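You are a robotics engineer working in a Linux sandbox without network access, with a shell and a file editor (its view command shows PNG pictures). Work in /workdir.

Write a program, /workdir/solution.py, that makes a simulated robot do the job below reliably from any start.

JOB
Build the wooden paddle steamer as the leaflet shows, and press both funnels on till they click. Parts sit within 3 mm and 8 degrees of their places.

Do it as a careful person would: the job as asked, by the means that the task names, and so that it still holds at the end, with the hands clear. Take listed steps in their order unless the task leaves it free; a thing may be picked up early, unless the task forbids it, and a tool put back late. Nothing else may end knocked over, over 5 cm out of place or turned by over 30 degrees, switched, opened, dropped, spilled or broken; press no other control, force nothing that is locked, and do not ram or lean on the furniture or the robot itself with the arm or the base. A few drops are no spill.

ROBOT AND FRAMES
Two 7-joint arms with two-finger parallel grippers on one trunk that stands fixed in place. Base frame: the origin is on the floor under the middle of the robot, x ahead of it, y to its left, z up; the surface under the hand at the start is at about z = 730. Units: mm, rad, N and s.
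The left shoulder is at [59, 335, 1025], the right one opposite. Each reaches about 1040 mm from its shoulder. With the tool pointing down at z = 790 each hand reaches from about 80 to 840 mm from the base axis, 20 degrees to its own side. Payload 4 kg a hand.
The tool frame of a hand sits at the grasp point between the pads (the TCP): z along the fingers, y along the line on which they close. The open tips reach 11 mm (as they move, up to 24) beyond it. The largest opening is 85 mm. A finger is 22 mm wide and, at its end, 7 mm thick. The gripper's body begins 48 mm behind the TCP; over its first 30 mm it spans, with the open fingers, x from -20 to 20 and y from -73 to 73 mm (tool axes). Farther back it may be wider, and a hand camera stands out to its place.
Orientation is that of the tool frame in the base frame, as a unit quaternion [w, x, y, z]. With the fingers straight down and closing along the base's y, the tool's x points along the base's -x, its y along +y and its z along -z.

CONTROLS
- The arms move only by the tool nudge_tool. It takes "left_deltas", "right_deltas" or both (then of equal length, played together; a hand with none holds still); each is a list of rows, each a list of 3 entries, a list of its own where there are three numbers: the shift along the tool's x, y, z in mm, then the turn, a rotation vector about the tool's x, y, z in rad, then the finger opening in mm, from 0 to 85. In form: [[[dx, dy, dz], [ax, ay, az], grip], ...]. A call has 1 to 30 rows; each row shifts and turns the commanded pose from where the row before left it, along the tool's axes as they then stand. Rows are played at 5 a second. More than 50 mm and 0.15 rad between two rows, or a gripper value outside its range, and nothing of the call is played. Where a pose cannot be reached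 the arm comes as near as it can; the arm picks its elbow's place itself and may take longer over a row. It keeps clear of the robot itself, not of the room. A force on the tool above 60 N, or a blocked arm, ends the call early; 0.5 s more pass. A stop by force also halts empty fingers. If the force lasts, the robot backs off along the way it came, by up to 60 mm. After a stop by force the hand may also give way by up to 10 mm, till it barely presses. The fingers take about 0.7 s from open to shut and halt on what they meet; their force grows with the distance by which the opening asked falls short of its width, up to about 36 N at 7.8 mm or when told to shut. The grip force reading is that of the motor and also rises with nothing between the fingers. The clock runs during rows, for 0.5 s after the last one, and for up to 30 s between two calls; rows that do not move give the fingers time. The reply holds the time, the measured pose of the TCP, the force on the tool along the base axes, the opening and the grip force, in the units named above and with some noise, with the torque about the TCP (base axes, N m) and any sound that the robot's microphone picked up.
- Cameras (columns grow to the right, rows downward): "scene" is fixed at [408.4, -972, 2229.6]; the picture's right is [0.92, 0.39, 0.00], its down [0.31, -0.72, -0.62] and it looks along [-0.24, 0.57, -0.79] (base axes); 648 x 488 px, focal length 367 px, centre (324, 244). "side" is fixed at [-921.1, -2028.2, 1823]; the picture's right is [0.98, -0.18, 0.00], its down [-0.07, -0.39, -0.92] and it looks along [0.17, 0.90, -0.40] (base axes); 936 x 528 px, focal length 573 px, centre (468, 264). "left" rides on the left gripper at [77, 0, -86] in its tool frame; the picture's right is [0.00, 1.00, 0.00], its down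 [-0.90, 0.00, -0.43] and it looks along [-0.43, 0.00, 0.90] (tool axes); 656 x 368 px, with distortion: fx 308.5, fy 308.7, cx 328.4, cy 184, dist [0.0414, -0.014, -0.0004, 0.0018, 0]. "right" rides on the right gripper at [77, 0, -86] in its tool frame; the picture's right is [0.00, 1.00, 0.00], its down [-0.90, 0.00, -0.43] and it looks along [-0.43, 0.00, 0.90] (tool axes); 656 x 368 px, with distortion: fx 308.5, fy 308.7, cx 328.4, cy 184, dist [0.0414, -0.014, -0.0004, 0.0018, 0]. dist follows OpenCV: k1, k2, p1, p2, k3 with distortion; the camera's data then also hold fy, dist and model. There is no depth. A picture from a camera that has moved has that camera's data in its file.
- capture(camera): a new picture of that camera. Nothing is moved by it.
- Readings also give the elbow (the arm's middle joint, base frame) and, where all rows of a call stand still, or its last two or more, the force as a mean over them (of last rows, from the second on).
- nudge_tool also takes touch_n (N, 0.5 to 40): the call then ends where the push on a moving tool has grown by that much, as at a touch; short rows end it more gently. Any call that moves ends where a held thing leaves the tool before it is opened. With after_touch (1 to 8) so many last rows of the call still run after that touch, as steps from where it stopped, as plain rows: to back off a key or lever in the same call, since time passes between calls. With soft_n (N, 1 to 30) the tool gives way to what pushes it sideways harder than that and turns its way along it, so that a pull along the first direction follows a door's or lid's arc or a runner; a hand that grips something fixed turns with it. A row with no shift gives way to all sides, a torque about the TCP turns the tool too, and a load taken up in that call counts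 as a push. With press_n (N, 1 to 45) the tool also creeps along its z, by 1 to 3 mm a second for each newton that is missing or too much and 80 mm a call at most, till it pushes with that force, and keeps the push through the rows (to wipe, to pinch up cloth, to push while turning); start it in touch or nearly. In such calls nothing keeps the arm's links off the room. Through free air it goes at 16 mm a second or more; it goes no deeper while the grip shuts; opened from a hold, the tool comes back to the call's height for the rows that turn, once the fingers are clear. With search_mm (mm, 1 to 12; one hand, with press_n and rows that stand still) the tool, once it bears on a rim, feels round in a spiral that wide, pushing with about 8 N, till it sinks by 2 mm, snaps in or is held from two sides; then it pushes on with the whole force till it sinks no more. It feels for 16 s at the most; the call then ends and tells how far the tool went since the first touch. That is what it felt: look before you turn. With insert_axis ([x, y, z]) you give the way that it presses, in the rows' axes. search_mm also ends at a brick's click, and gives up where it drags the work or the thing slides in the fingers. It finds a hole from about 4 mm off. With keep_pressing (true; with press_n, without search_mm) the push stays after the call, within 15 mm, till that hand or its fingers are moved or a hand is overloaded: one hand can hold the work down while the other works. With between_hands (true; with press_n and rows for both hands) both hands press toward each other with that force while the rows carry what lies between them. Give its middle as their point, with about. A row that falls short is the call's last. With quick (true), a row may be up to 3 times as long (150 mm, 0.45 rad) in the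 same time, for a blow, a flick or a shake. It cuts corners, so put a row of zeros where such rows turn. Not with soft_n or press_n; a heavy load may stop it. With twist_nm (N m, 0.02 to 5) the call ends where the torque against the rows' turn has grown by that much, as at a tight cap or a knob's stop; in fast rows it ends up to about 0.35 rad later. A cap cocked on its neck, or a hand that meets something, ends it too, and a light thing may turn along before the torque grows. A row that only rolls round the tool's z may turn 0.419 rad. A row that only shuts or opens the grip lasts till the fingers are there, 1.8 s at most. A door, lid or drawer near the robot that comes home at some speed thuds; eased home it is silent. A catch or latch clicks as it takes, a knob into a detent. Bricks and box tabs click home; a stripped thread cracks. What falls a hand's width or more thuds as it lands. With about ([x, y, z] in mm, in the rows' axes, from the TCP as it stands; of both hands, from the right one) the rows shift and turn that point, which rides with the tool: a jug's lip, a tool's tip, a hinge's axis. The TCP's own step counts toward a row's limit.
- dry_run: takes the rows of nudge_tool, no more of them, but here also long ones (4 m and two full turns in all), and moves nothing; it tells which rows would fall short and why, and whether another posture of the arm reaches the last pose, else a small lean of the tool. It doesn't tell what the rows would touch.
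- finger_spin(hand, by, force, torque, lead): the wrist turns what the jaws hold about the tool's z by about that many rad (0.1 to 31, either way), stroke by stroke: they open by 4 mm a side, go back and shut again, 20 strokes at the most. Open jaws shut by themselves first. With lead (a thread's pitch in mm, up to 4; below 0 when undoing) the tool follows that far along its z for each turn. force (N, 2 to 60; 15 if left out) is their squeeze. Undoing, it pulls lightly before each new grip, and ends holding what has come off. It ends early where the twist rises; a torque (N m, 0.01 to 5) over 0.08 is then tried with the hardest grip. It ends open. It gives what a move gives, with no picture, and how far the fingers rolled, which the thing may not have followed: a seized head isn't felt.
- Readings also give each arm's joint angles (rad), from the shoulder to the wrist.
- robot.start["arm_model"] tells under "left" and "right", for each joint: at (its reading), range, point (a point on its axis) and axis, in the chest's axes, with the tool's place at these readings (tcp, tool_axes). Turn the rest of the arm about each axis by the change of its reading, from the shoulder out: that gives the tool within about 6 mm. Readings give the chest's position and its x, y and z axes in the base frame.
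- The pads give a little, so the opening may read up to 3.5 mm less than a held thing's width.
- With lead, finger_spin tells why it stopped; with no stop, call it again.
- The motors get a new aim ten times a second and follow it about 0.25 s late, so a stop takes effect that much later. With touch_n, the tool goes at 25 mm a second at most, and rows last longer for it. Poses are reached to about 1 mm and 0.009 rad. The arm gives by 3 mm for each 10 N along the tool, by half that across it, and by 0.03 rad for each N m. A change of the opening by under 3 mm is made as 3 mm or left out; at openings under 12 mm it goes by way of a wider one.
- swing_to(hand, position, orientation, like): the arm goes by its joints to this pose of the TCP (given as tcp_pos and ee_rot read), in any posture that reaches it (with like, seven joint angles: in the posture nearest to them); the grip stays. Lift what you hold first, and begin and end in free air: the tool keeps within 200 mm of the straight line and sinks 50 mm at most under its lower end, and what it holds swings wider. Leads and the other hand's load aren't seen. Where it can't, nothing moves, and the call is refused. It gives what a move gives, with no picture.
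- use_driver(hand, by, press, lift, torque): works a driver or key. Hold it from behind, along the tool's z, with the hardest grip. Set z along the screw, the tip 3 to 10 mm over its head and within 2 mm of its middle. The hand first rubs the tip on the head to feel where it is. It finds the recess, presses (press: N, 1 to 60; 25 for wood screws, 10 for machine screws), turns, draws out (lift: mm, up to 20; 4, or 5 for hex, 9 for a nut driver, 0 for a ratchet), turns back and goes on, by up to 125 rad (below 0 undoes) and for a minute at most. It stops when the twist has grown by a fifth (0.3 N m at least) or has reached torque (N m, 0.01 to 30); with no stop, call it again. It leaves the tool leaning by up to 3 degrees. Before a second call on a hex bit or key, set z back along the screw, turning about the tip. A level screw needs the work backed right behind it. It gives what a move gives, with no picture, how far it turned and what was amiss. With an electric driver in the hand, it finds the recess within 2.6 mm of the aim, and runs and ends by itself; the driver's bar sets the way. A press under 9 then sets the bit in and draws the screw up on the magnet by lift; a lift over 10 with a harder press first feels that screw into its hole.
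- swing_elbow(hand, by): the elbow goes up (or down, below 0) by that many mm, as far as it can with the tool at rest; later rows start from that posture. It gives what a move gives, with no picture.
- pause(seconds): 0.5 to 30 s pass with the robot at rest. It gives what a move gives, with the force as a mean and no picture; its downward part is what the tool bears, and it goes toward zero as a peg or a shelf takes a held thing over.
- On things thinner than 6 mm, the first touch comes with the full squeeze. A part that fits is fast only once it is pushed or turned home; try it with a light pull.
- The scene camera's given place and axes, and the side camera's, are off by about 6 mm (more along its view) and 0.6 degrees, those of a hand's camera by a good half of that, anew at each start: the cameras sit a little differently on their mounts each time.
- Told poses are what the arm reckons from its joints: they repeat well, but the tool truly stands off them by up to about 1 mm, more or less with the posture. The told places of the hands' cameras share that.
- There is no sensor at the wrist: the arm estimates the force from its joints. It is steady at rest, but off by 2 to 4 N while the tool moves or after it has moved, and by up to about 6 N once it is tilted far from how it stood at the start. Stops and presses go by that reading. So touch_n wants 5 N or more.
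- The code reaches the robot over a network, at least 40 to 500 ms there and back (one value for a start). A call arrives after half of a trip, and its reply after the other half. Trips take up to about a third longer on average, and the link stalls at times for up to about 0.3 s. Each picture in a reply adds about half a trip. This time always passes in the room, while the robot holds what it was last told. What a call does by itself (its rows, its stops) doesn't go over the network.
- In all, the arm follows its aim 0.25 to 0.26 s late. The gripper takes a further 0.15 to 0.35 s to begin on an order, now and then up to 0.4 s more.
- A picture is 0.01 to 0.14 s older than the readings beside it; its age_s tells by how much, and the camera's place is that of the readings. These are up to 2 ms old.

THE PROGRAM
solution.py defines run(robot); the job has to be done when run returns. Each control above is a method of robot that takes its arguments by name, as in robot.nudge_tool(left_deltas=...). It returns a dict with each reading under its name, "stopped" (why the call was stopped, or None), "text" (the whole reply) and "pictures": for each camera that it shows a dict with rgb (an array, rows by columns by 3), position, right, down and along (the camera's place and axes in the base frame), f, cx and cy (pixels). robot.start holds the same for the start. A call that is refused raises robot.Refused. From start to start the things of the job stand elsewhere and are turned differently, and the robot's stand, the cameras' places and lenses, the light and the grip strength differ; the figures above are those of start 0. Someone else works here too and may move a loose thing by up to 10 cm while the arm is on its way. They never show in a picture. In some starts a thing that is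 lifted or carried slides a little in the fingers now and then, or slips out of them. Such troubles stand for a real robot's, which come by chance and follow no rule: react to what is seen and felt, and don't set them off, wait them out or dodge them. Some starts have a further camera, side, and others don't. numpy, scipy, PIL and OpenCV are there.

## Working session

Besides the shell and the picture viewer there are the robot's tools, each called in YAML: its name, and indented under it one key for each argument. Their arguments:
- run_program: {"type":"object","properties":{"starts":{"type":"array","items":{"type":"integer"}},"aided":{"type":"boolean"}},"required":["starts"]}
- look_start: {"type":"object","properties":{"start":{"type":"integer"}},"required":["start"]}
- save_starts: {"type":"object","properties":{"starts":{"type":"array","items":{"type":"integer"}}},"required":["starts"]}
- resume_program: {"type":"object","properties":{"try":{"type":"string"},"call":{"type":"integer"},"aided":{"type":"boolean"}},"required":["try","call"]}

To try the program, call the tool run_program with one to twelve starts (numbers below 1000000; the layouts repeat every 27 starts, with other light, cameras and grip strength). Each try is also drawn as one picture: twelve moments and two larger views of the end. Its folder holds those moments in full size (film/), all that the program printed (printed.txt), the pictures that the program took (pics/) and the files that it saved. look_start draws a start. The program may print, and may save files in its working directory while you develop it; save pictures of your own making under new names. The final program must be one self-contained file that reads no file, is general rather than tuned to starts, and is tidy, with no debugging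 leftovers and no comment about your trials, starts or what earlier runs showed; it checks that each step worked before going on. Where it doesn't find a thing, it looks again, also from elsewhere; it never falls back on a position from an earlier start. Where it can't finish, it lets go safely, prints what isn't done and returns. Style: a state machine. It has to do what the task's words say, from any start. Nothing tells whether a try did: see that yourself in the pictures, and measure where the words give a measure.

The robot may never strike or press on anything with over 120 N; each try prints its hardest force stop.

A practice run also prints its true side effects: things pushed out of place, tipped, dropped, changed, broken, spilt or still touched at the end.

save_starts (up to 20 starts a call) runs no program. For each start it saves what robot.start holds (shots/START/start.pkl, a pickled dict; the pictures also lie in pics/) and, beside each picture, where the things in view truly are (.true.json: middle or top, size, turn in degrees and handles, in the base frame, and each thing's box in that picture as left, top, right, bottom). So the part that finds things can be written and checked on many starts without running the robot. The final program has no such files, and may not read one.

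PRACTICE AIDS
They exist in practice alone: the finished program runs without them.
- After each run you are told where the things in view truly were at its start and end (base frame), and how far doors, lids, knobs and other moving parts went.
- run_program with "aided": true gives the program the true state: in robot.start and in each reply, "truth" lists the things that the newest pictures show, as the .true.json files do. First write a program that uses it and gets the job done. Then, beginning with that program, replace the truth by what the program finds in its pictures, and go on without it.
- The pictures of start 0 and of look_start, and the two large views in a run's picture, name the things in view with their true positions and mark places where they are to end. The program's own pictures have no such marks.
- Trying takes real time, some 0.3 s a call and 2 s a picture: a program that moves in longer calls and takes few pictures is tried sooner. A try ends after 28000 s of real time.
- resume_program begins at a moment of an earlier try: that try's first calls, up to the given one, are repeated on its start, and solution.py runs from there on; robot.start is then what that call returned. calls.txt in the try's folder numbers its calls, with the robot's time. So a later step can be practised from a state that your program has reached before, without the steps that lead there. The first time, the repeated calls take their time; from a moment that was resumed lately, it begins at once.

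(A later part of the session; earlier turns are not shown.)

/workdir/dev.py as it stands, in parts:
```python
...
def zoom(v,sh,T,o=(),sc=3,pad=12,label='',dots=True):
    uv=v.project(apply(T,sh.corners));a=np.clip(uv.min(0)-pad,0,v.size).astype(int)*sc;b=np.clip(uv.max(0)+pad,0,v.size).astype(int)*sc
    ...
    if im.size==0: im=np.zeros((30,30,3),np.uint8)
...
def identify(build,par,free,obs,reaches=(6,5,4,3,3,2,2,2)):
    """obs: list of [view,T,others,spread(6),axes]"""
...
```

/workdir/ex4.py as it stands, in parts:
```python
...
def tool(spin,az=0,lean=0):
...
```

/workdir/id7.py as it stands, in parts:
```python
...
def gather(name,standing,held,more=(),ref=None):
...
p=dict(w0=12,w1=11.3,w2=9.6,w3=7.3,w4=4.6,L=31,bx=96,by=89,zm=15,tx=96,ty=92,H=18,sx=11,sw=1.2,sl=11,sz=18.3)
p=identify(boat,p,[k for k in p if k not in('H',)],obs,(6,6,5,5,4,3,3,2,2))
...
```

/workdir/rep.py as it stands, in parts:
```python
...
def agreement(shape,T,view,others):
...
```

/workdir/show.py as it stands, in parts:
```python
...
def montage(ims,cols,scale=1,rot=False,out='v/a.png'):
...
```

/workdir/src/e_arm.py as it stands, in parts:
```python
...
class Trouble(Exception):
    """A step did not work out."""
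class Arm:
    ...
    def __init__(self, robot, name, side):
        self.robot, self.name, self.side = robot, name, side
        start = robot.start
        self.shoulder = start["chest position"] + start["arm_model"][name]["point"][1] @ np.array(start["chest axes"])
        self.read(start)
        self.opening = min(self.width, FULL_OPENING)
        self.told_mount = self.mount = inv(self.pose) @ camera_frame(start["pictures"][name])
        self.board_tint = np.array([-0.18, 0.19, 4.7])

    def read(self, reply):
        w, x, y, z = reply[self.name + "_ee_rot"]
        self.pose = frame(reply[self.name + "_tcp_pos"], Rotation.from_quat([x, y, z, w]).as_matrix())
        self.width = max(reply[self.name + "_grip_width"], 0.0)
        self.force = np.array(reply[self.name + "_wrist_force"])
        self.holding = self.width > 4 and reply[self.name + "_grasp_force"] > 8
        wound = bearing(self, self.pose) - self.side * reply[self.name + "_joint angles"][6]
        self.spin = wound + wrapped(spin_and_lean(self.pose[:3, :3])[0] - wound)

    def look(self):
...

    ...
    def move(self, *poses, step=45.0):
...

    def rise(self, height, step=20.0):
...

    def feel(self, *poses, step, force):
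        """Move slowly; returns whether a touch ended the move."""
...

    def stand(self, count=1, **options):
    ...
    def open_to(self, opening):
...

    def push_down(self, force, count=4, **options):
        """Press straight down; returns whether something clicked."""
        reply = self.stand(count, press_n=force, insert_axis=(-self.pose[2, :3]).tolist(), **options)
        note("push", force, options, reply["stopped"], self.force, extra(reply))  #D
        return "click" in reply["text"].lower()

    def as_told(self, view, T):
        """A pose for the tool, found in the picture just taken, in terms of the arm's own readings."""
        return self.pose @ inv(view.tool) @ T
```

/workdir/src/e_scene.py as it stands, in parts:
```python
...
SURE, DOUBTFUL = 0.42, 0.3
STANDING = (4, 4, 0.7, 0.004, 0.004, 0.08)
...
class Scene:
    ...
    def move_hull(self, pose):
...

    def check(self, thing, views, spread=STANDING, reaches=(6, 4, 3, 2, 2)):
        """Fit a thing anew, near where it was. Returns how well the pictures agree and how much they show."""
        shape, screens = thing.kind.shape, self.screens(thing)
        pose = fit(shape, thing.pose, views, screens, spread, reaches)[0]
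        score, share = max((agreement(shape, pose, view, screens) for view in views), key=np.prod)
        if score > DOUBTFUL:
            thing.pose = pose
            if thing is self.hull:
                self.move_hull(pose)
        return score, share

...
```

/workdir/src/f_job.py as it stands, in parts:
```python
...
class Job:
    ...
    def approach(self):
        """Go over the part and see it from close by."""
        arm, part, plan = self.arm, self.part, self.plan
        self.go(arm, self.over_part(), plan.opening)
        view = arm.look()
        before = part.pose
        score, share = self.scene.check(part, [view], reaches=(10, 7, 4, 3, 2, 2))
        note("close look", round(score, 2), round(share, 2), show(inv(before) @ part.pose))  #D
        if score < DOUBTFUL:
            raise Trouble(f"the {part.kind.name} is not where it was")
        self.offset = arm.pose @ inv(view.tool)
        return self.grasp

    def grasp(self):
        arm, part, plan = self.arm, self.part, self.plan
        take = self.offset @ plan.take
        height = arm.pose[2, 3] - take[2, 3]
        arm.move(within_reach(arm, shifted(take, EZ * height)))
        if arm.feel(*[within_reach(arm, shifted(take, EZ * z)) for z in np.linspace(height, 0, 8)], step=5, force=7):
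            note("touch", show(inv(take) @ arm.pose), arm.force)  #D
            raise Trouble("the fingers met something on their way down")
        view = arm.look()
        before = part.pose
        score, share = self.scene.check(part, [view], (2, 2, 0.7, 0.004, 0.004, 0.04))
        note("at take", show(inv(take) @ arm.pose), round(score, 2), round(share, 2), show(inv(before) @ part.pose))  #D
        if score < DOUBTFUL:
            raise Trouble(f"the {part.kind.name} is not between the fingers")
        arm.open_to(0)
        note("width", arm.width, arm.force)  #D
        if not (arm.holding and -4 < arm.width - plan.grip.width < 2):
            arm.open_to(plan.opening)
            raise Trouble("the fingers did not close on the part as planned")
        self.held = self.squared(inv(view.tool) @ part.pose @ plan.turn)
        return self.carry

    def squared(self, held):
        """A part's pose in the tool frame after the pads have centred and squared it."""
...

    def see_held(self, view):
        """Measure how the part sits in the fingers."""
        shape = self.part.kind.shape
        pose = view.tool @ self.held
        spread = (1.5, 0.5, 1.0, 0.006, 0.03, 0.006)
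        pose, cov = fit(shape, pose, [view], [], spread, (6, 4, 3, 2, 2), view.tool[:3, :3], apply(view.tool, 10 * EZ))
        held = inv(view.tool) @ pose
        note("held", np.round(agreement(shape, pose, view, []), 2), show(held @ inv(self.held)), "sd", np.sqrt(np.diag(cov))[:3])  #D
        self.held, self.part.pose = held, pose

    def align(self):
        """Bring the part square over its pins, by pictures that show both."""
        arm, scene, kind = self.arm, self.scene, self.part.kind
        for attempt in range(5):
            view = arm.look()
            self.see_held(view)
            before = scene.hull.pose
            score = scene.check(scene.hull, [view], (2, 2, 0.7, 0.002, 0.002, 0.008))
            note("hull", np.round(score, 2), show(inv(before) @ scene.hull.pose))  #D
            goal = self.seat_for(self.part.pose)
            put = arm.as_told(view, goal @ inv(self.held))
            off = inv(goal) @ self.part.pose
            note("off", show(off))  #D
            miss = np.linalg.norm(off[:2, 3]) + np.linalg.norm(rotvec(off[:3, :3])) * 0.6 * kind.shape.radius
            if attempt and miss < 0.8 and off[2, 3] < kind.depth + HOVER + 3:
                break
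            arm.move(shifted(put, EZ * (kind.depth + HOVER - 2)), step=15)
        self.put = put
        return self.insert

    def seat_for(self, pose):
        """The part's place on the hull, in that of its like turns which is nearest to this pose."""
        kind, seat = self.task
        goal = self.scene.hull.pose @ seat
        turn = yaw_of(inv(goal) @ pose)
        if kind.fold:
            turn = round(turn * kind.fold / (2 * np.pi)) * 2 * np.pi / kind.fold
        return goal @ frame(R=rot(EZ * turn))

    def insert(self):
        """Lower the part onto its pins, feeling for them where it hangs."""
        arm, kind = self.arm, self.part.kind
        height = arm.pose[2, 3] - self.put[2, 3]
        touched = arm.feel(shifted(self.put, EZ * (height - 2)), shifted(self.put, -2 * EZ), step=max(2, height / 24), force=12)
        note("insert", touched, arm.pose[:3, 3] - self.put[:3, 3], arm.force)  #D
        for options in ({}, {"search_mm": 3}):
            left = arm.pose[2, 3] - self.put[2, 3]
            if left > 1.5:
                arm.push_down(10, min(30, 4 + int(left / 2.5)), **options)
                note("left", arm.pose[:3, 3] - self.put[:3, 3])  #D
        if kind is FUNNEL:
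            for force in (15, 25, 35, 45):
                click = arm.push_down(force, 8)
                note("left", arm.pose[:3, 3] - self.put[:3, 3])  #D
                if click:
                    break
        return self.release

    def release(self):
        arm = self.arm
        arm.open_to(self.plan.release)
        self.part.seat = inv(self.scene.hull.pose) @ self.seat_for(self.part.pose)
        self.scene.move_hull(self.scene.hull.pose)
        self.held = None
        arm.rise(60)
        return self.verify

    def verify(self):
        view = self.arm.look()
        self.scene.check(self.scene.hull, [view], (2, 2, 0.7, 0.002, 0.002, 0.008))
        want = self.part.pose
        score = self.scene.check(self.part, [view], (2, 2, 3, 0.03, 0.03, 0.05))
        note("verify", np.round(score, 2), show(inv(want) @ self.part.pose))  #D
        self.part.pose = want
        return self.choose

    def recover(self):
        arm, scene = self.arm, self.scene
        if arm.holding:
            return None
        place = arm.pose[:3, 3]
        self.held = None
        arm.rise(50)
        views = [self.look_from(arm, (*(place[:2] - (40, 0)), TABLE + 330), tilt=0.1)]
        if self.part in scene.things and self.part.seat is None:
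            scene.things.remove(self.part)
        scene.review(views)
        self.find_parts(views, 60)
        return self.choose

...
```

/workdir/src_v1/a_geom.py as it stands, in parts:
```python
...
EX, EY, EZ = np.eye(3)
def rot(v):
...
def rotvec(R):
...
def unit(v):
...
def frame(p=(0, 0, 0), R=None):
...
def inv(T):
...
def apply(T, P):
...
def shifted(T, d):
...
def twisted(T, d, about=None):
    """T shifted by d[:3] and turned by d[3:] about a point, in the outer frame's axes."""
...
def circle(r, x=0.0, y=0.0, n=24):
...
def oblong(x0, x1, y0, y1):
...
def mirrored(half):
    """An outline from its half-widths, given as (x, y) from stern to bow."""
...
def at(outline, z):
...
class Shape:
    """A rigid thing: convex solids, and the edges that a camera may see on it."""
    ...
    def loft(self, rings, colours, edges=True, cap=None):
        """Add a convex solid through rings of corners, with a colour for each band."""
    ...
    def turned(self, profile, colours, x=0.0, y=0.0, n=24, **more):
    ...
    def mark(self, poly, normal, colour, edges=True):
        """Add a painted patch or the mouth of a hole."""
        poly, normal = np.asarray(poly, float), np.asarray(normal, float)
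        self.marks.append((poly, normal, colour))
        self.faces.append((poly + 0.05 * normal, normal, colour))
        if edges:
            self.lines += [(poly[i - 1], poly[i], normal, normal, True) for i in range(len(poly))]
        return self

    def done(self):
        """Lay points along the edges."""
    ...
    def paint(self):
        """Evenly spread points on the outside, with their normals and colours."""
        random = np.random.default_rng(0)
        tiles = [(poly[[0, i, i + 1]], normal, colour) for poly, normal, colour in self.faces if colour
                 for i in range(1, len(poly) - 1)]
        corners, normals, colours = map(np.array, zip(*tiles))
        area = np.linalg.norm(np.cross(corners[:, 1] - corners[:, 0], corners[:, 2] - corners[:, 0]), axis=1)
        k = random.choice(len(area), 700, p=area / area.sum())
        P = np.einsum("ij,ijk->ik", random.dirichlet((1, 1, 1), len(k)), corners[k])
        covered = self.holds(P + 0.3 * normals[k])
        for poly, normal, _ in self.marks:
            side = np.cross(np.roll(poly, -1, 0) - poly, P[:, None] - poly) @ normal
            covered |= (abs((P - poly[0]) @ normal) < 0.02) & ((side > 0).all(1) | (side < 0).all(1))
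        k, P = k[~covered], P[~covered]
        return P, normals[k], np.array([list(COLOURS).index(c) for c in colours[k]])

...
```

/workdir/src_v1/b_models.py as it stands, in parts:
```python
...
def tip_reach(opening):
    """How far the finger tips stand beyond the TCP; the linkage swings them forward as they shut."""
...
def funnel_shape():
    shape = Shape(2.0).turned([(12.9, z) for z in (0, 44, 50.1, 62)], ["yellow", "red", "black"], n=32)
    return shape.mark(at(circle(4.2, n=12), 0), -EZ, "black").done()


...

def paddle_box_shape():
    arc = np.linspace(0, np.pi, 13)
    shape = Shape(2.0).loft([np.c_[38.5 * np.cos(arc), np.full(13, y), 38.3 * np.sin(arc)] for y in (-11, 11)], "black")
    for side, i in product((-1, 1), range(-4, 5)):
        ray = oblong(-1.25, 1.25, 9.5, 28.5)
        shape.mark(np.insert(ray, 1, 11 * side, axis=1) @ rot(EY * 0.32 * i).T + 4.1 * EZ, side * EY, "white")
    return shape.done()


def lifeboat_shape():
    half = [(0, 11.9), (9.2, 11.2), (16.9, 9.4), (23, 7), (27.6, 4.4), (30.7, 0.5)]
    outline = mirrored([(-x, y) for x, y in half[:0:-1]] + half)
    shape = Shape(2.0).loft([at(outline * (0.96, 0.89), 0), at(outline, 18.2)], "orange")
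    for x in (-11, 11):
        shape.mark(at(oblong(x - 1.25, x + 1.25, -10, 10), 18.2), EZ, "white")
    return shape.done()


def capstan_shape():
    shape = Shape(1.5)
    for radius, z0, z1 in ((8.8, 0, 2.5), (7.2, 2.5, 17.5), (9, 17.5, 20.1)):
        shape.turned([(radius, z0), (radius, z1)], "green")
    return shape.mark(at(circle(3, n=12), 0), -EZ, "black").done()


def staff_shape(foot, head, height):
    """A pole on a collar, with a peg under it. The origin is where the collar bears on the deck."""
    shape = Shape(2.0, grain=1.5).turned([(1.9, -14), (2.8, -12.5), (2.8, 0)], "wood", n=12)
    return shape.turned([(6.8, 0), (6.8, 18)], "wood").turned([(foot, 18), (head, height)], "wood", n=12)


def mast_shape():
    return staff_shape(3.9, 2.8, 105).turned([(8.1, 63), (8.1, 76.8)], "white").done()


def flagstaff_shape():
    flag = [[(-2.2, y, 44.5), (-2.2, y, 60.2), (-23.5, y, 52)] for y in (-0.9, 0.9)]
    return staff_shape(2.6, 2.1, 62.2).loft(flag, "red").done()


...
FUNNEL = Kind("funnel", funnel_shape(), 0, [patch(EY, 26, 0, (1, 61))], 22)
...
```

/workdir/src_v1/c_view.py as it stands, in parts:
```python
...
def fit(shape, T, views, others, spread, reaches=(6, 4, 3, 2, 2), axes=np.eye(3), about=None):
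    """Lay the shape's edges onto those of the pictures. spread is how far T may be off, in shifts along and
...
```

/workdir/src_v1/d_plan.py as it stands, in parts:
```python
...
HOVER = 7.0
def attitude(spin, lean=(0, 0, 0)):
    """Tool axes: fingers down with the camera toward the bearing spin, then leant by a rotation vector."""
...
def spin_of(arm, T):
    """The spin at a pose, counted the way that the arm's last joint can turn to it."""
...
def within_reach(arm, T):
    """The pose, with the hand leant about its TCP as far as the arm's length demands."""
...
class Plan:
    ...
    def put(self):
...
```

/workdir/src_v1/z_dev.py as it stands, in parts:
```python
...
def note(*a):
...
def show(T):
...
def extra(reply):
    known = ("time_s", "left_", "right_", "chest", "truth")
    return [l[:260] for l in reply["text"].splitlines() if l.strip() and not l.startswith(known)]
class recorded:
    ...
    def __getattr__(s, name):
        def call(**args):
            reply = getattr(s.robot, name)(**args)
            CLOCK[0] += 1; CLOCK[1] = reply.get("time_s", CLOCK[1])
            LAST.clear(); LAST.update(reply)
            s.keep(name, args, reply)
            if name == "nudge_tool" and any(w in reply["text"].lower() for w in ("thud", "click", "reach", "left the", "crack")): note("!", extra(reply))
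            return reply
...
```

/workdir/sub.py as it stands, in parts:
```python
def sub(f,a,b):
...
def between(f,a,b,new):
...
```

View /workdir/v/a.png

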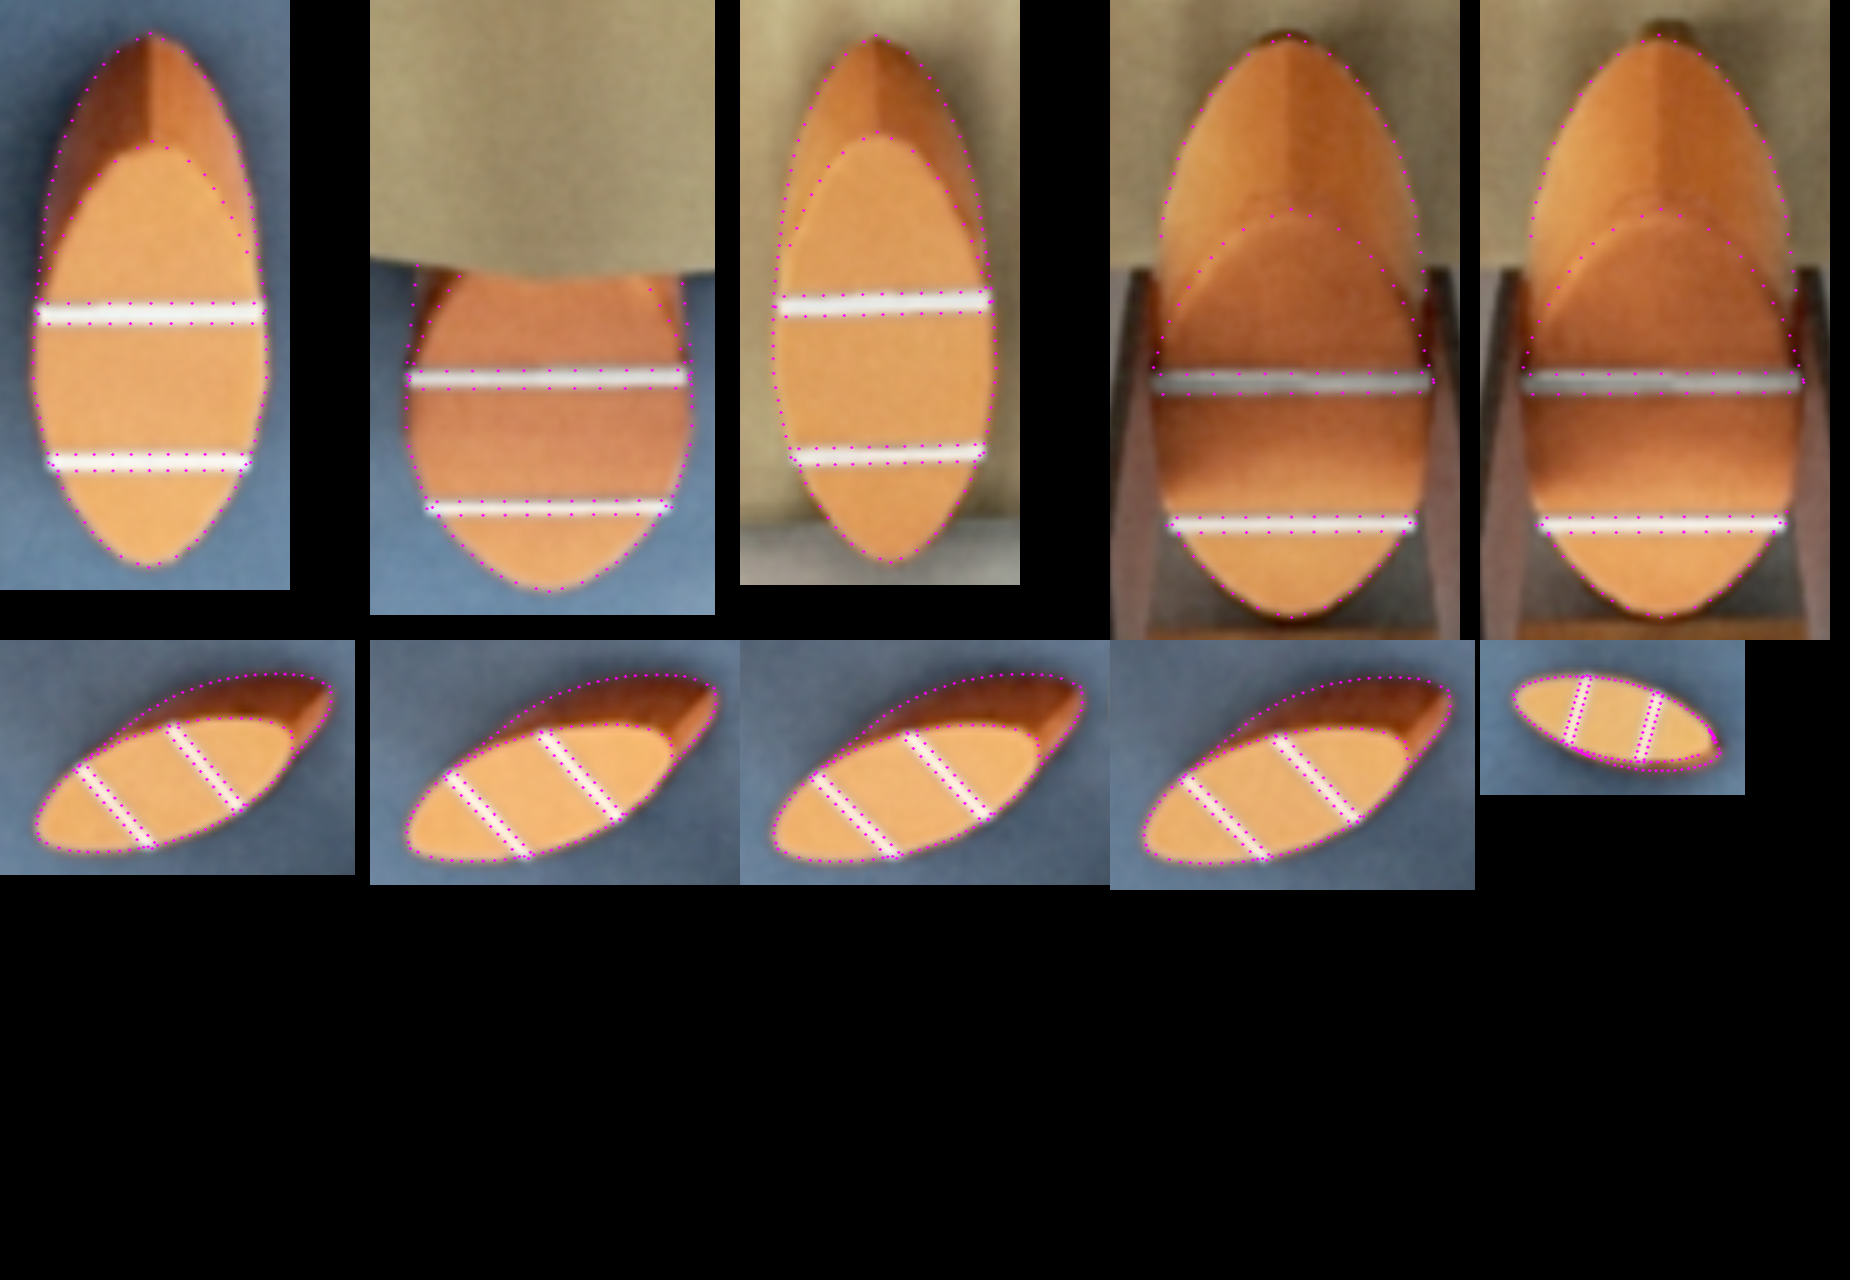

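```bash
cd /workdir && cat > id8.py <<'EOF'
exec(open('id7.py').read().split('def boat')[0])
def capstan(p):
    s=Shape(1.5)
    for r,z0,z1 in((p['r0'],0,p['z0']),(p['r1'],p['z0'],p['z1']),(p['r2'],p['z1'],p['H'])): s.turned([(r,z0),(r,z1)],'green')
    return s.done()
def funnel(p):
    s=Shape(2.0).turned([(p['r'],z) for z in(0,p['a'],p['b'],p['H'])],['yellow','red','black'],n=32)
    return s.done()
def staff(p): return Shape(2.0,grain=1.5).turned([(1.9,-14),(2.8,-12.5),(2.8,0)],'wood',n=12).turned([(p['rc'],0),(p['rc'],p['hc'])],'wood').turned([(p['f'],p['hc']),(p['h'],p['H'])],'wood',n=12)
def mast(p): return staff(p).turned([(p['rl'],p['l0']),(p['rl'],p['l1'])],'white').done()
def flag(p): return staff(p).loft([[(-2.2,y,p['a']),(-2.2,y,p['b']),(-p['L'],y,p['c'])] for y in(-p['t'],p['t'])],'red').done()
ims=[]
for name,b,p,args in[('capstan',capstan,dict(r0=9,r1=7,r2=9,z0=3,z1=17.5,H=21),((210,213,225),(221,),(267,269,271,10,13,16),210)),
   ('funnel',funnel,dict(r=13,a=44,b=50,H=62),((88,91,111,118,121,137),(127,))),
   ('mast',mast,dict(rc=7,hc=18,f=3.9,h=2.8,H=105,rl=8,l0=63,l1=77),((260,263),(269,),(21,24,27,30,118,121,232,235),260)),
   ('flagstaff',flag,dict(rc=7,hc=18,f=2.6,h=2.1,H=62,a=44.5,b=60.2,c=52,L=24,t=.9),((280,283,303,306),(),(21,24,27,30,95,97,99,118,121,232,260,263,288,298),280))]:
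    print(name);obs=gather(name,*args);p=identify(b,p,list(p),obs,(4,4,3,3,2,2))
    print(np.array([agreement(b(p),o[1],o[0],o[2])[0] for o in obs]))
    ims+=[zoom(o[0],b(p),o[1],o[2],3,6) for o in obs][:8]
montage(ims,8)
EOF
python id8.py | grep -v '^ \[\|^\[\[\|^use'
```

```text
capstan
res [0.29 0.41 0.28 0.44  nan  nan  nan 0.25]
r0=8.946(0.11), r1=6.708(0.14), r2=9.015(0.07), z0=2.948(0.33), z1=19.602(0.49), H=19.999(0.32)
[0.51 0.32 0.46 0.23 0.   0.   0.   0.51]
funnel
res [0.24 0.26 0.25 0.38 0.24 0.22 0.17]
r=12.980(0.06), a=43.934(0.38), b=49.963(0.37), H=61.777(0.33)
[0.68 0.57 0.46 0.67 0.58 0.64 0.65]
mast
res [0.24 0.31 0.43 0.34 0.29]
rc=6.912(0.13), hc=17.898(1.42), f=3.299(0.17), h=2.769(0.07), H=105.024(0.92), rl=8.085(0.09), l0=63.247(1.13), l1=76.028(1.04)
[0.61 0.57 0.38 0.58 0.6 ]
flagstaff
res [0.28 0.26 0.28 0.3  0.4  0.28 0.28 0.34 0.3  0.42 0.31 0.23 0.25 0.29 0.24]
rc=6.893(0.05), hc=18.253(0.26), f=2.241(0.06), h=1.961(0.05), H=62.327(0.31), a=44.563(0.34), b=60.035(0.35), c=52.470(0.40), L=23.847(0.34), t=0.880(0.05)
[0.56 0.28 0.55 0.26 0.66 0.73 0.43 0.4  0.39 0.32 0.52 0.68 0.58 0.75 0.75]/workdir/dev.py:73: RuntimeWarning: invalid value encountered in scalar divide
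  w=edge_weights(sh,k,off,st,reach);A+=J.T@(J*w[:,None]);B+=J.T@(w*off);res.append(np.sqrt((w*off**2).sum()/w.sum()))
```

View /workdir/v/a.png

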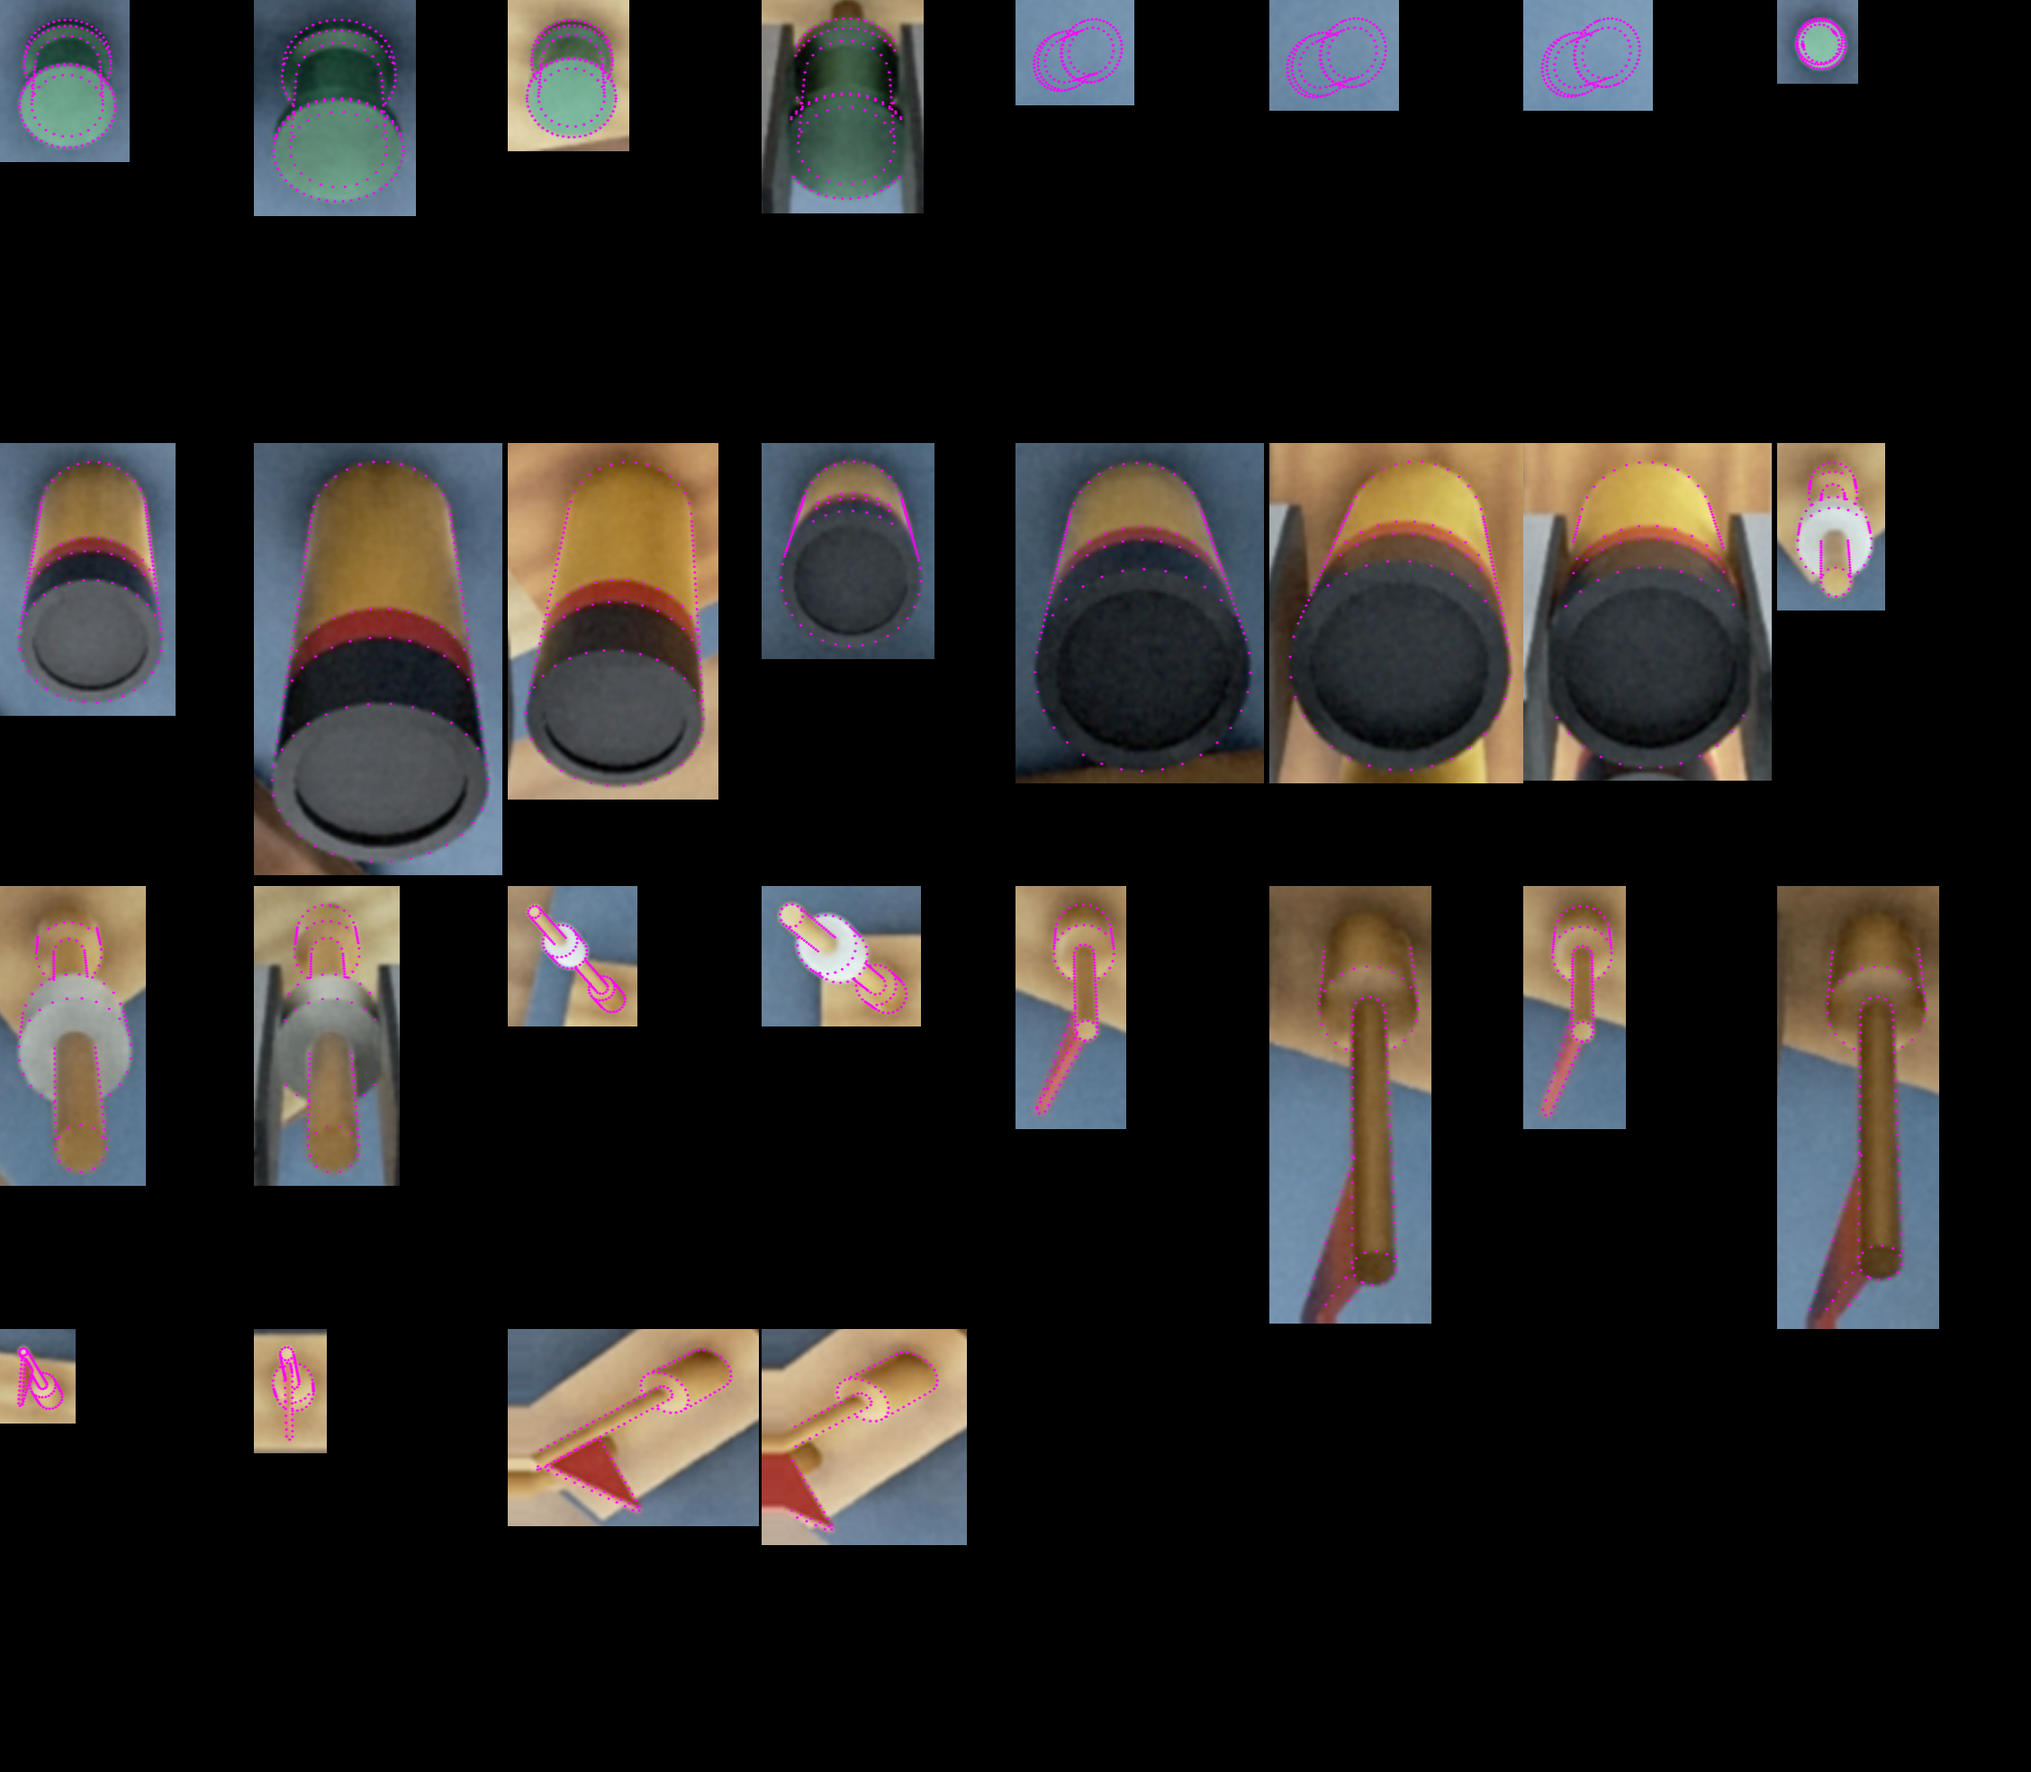

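```bash
cd /workdir && python - <<'EOF'
from sub import *
between('b_models.py','def paddle_box_shape():','def capstan_shape():','''def paddle_box_shape():
    arc = np.linspace(0, np.pi, 13)
    arch = np.vstack([(37.8, 0), np.c_[37.8 * np.cos(arc), 5.9 + 32.1 * np.sin(arc)], (-37.8, 0)])
    shape = Shape(2.0).loft([np.insert(arch, 1, y, axis=1) for y in (-10.9, 10.9)], "black")
    for side in (-1, 1):
        ray = np.insert(oblong(-1.2, 1.2, 9.45, 29.4), 1, 11.35 * side, axis=1)
        for turn in np.arange(-4, 5) * np.pi / 10:
            shape.mark(ray @ rot(EY * turn).T * (1, 1, 0.91) + 5.45 * EZ, side * EY, "white")
        sun = np.maximum(circle(6.5, 0, 6.25, 14), (-7, 2))
        shape.mark(np.insert(sun, 1, 11.45 * side, axis=1), side * EY, "yellow")
    return shape.done()


def lifeboat_shape():
    half = [(0, 11.85), (9.3, 11.1), (17.1, 9.25), (23.3, 6.85), (27.9, 4.2), (30.8, 0.3)]
    outline = mirrored([(-x, y) for x, y in half[:0:-1]] + half)
    shape = Shape(2.0).loft([at(outline * 0.952, 0), at(outline, 18)], "orange")
    for x in (-11.05, 11.05):
        shape.mark(at(oblong(x - 1.33, x + 1.33, -10.7, 10.7), 18.65), EZ, "white")
    return shape.done()


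''')
sub('b_models.py','((8.8, 0, 2.5), (7.2, 2.5, 17.5), (9, 17.5, 20.1))','((8.95, 0, 3), (6.8, 3, 17.5), (9, 17.5, 20.4))')
sub('b_models.py','(12.9, z) for z in (0, 44, 50.1, 62)','(13, z) for z in (0, 44, 50, 61.9)')
sub('b_models.py','[(6.8, 0), (6.8, 18)]','[(6.9, 0), (6.9, 18)]')
sub('b_models.py','staff_shape(3.9, 2.8, 105).turned([(8.1, 63), (8.1, 76.8)]','staff_shape(3.3, 2.8, 105).turned([(8.1, 63), (8.1, 76.5)]')
sub('b_models.py','(-23.5, y, 52)]','(-24, y, 52.4)]')
sub('b_models.py','staff_shape(2.6, 2.1, 62.2)','staff_shape(2.2, 2, 62.2)')
sub('a_geom.py','''        for poly, normal, _ in self.marks:
            side = np.cross(np.roll(poly, -1, 0) - poly, P[:, None] - poly) @ normal
            covered |= (abs((P - poly[0]) @ normal) < 0.02) & ((side > 0).all(1) | (side < 0).all(1))''','''        for poly, normal in self.marks:
            side = np.cross(np.roll(poly, -1, 0) - poly, P[:, None] - poly) @ normal
            covered |= (abs((P - poly[0]) @ normal + 0.5) < 0.52) & ((side > 0).all(1) | (side < 0).all(1))''')
sub('a_geom.py','self.marks.append((poly, normal, colour))','self.marks.append((poly, normal))')

sub('e_arm.py','''        self.read(start)
''','''        self.clicked = False
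        self.read(start)
''')
sub('e_arm.py','''        self.holding = self.width''','''        self.clicked |= any(sound in str(reply.get("heard")) for sound in ("snap", "click"))
        self.holding = self.width''')
between('e_arm.py','    def push_down(','    def as_told(','''    def push_down(self, force, count=5, **options):
        reply = self.stand(count, press_n=force, insert_axis=(-self.pose[2, :3]).tolist(), **options)
        note("push", force, options, (reply["stopped"] or "")[32:70], self.force, round(self.pose[2, 3], 1))  #D

''')
sub('z_dev.py','''any(w in reply["text"].lower() for w in ("thud", "click", "reach", "left the", "crack")): note("!", extra(reply))''','''("heard" in reply or any(w in reply["text"].lower() for w in ("reach", "left the", "short"))): note("!", extra(reply))''')
sub('z_dev.py','''known = ("time_s", "left_", "right_", "chest", "truth")''','''known = ("time_s", "left_", "right_", "chest", "truth", "left joints", "right joints")''')
sub('z_dev.py','l[:260]','l[:110]')

sub('f_job.py','''        if score < DOUBTFUL:
            raise Trouble(f"the {part.kind.name} is not between the fingers")''','''        if score < 0.12:
            raise Trouble(f"the {part.kind.name} is not between the fingers")''')
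sub('f_job.py','''        self.held = self.squared(inv(view.tool) @ part.pose @ plan.turn)
''','''        self.held = self.gripped = self.squared(inv(view.tool) @ part.pose @ plan.turn)
        arm.clicked = False
''')
between('f_job.py','    def see_held(self, view):','    def seat_for(','''    def see_held(self, view):
        """Measure how the part sits in the fingers: since the grip, it may have slid and swung under its weight."""
        shape, pads = self.part.kind.shape, apply(view.tool, EZ * (tip_reach(self.plan.grip.width) - 8))
        across = view.tool[:3, 1]
        level = unit(np.cross(across, EZ))
        axes = np.column_stack([level, across, np.cross(level, across)])

        def tried(start, spread):
            pose = fit(shape, start, [view], [], spread, (6, 4, 3, 2, 2), axes, pads)[0]
            return agreement(shape, pose, view, [])[0], pose

        firm, loose = (0.5, 0.4, 0.8, 0.005, 0.012, 0.005), (0.6, 0.4, 3, 0.005, 0.06, 0.005)
        score, pose = tried(view.tool @ self.gripped, firm)
        starts = [twisted(view.tool @ self.gripped, np.r_[-drop * EZ, swing * across], pads)
                  for drop, swing in product((-6, -3, 0, 3, 6, 9, 13), (-0.1, 0, 0.1))] + [view.tool @ self.held]
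        best, slid = max((tried(start, loose) for start in starts), key=lambda entry: entry[0])
        note("held", round(score, 2), show(twisted(inv(view.tool) @ pose @ inv(self.gripped), np.zeros(6))), round(best, 2), show(inv(view.tool) @ slid @ inv(self.gripped)))  #D
        if best > 1.12 * score:
            score, pose = best, slid
        self.held, self.part.pose = inv(view.tool) @ pose, pose

    def sight(self):
        """See the held part and the hull. Returns how far the part is from its seat, and the tool's pose for it."""
        arm, scene = self.arm, self.scene
        view = arm.look()
        self.see_held(view)
        before = scene.hull.pose  #D
        score = scene.check(scene.hull, [view], (2, 2, 0.7, 0.002, 0.002, 0.008), least=0.15)
        goal = self.seat_for(self.part.pose)
        note("   hull", np.round(score, 2), show(inv(before) @ scene.hull.pose), "off", show(inv(goal) @ self.part.pose))  #D
        return inv(goal) @ self.part.pose, arm.as_told(view, goal @ inv(self.held))

    def align(self):
        """Bring the part square over its pins, by pictures that show both."""
        kind = self.part.kind
        for attempt in range(4):
            off, self.put = self.sight()
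            miss = np.linalg.norm(off[:2, 3]) + np.linalg.norm(rotvec(off[:3, :3])) * 0.5 * kind.shape.radius
            if attempt and miss < 1.5 and off[2, 3] < kind.depth + HOVER + 3:
                break
            self.arm.move(shifted(self.put, EZ * (kind.depth + HOVER - 2)), step=15)
        return self.insert

''')
between('f_job.py','    def insert(self):','    def recover(self):','''    def insert(self):
        """Lower the part onto its pins, feeling for them where it hangs."""
        arm, kind = self.arm, self.part.kind

        def height():
            return arm.pose[2, 3] - self.put[2, 3]

        touched = arm.feel(shifted(self.put, EZ * (height() - 2)), shifted(self.put, -2 * EZ), step=max(2, height() / 24), force=12)
        note("insert", touched, arm.pose[:3, 3] - self.put[:3, 3], arm.force)  #D
        searches = [3]
        for _ in range(6):
            before = height()
            arm.push_down(12, min(30, 4 + int(max(before, 0) / 2)))
            if height() < 4:
                break
            if before - height() < 2:
                if not searches:
                    break
                arm.push_down(10, search_mm=searches.pop())
        note("left", arm.pose[:3, 3] - self.put[:3, 3])  #D
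        off, self.put = self.sight()
        if off[2, 3] > 5:
            raise Trouble(f"the {kind.name} does not go onto its pins")
        if kind is FUNNEL and not arm.clicked or off[2, 3] > 2:
            arm.push_down(20)
        return self.release

    def release(self):
        arm = self.arm
        arm.open_to(self.plan.release)
        self.part.seat = inv(self.scene.hull.pose) @ self.seat_for(self.part.pose)
        self.scene.move_hull(self.scene.hull.pose)
        self.held = None
        arm.rise(60)
        return self.verify

    def verify(self):
        view = self.arm.look()
        self.scene.check(self.scene.hull, [view], (2, 2, 0.7, 0.002, 0.002, 0.008))
        want = self.part.pose
        score = self.scene.check(self.part, [view], (2, 2, 3, 0.03, 0.03, 0.05))
        note("verify", np.round(score, 2), show(inv(want) @ self.part.pose))  #D
        self.part.pose = want
        self.offset = self.arm.pose @ inv(view.tool)
        return self.press if self.part.kind is FUNNEL and not self.arm.clicked else self.choose

    def press(self):
        """Press on top of the part with shut fingers, harder and harder, till it clicks."""
        arm, part = self.arm, self.part
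        top = apply(self.offset @ part.pose, EZ * part.kind.shape.corners[:, 2].max())
        R = within_reach(arm, frame(top + 45 * EZ, attitude(spin_of(arm, arm.pose)))) [:3, :3]
        touch = frame(top - R[:, 2] * tip_reach(0), R)
        arm.rise(max(0, touch[2, 3] + 15 - arm.pose[2, 3]) + 1)
        arm.open_to(0)
        arm.move(shifted(touch, 10 * EZ), step=15)
        arm.feel(shifted(touch, -4 * EZ), step=2, force=8)
        for force in (20, 28, 36, 45):
            if not arm.clicked:
                arm.push_down(force)
        if not arm.clicked:
            arm.feel(shifted(arm.pose, -4 * EZ), step=0.5, force=10)
        arm.rise(30)
        return self.choose

''')
sub('e_scene.py','def check(self, thing, views, spread=STANDING, reaches=(6, 4, 3, 2, 2)):','def check(self, thing, views, spread=STANDING, reaches=(6, 4, 3, 2, 2), least=0.2):')
sub('e_scene.py','        if score > DOUBTFUL:\n            thing.pose','        if score > least:\n            thing.pose')
sub('f_job.py','''        if score < DOUBTFUL:
            raise Trouble(f"the {part.kind.name} is not where it was")''','''        if score < 0.25:
            raise Trouble(f"the {part.kind.name} is not where it was")''')
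EOF
python build.py
```

```text
1604 lines
```

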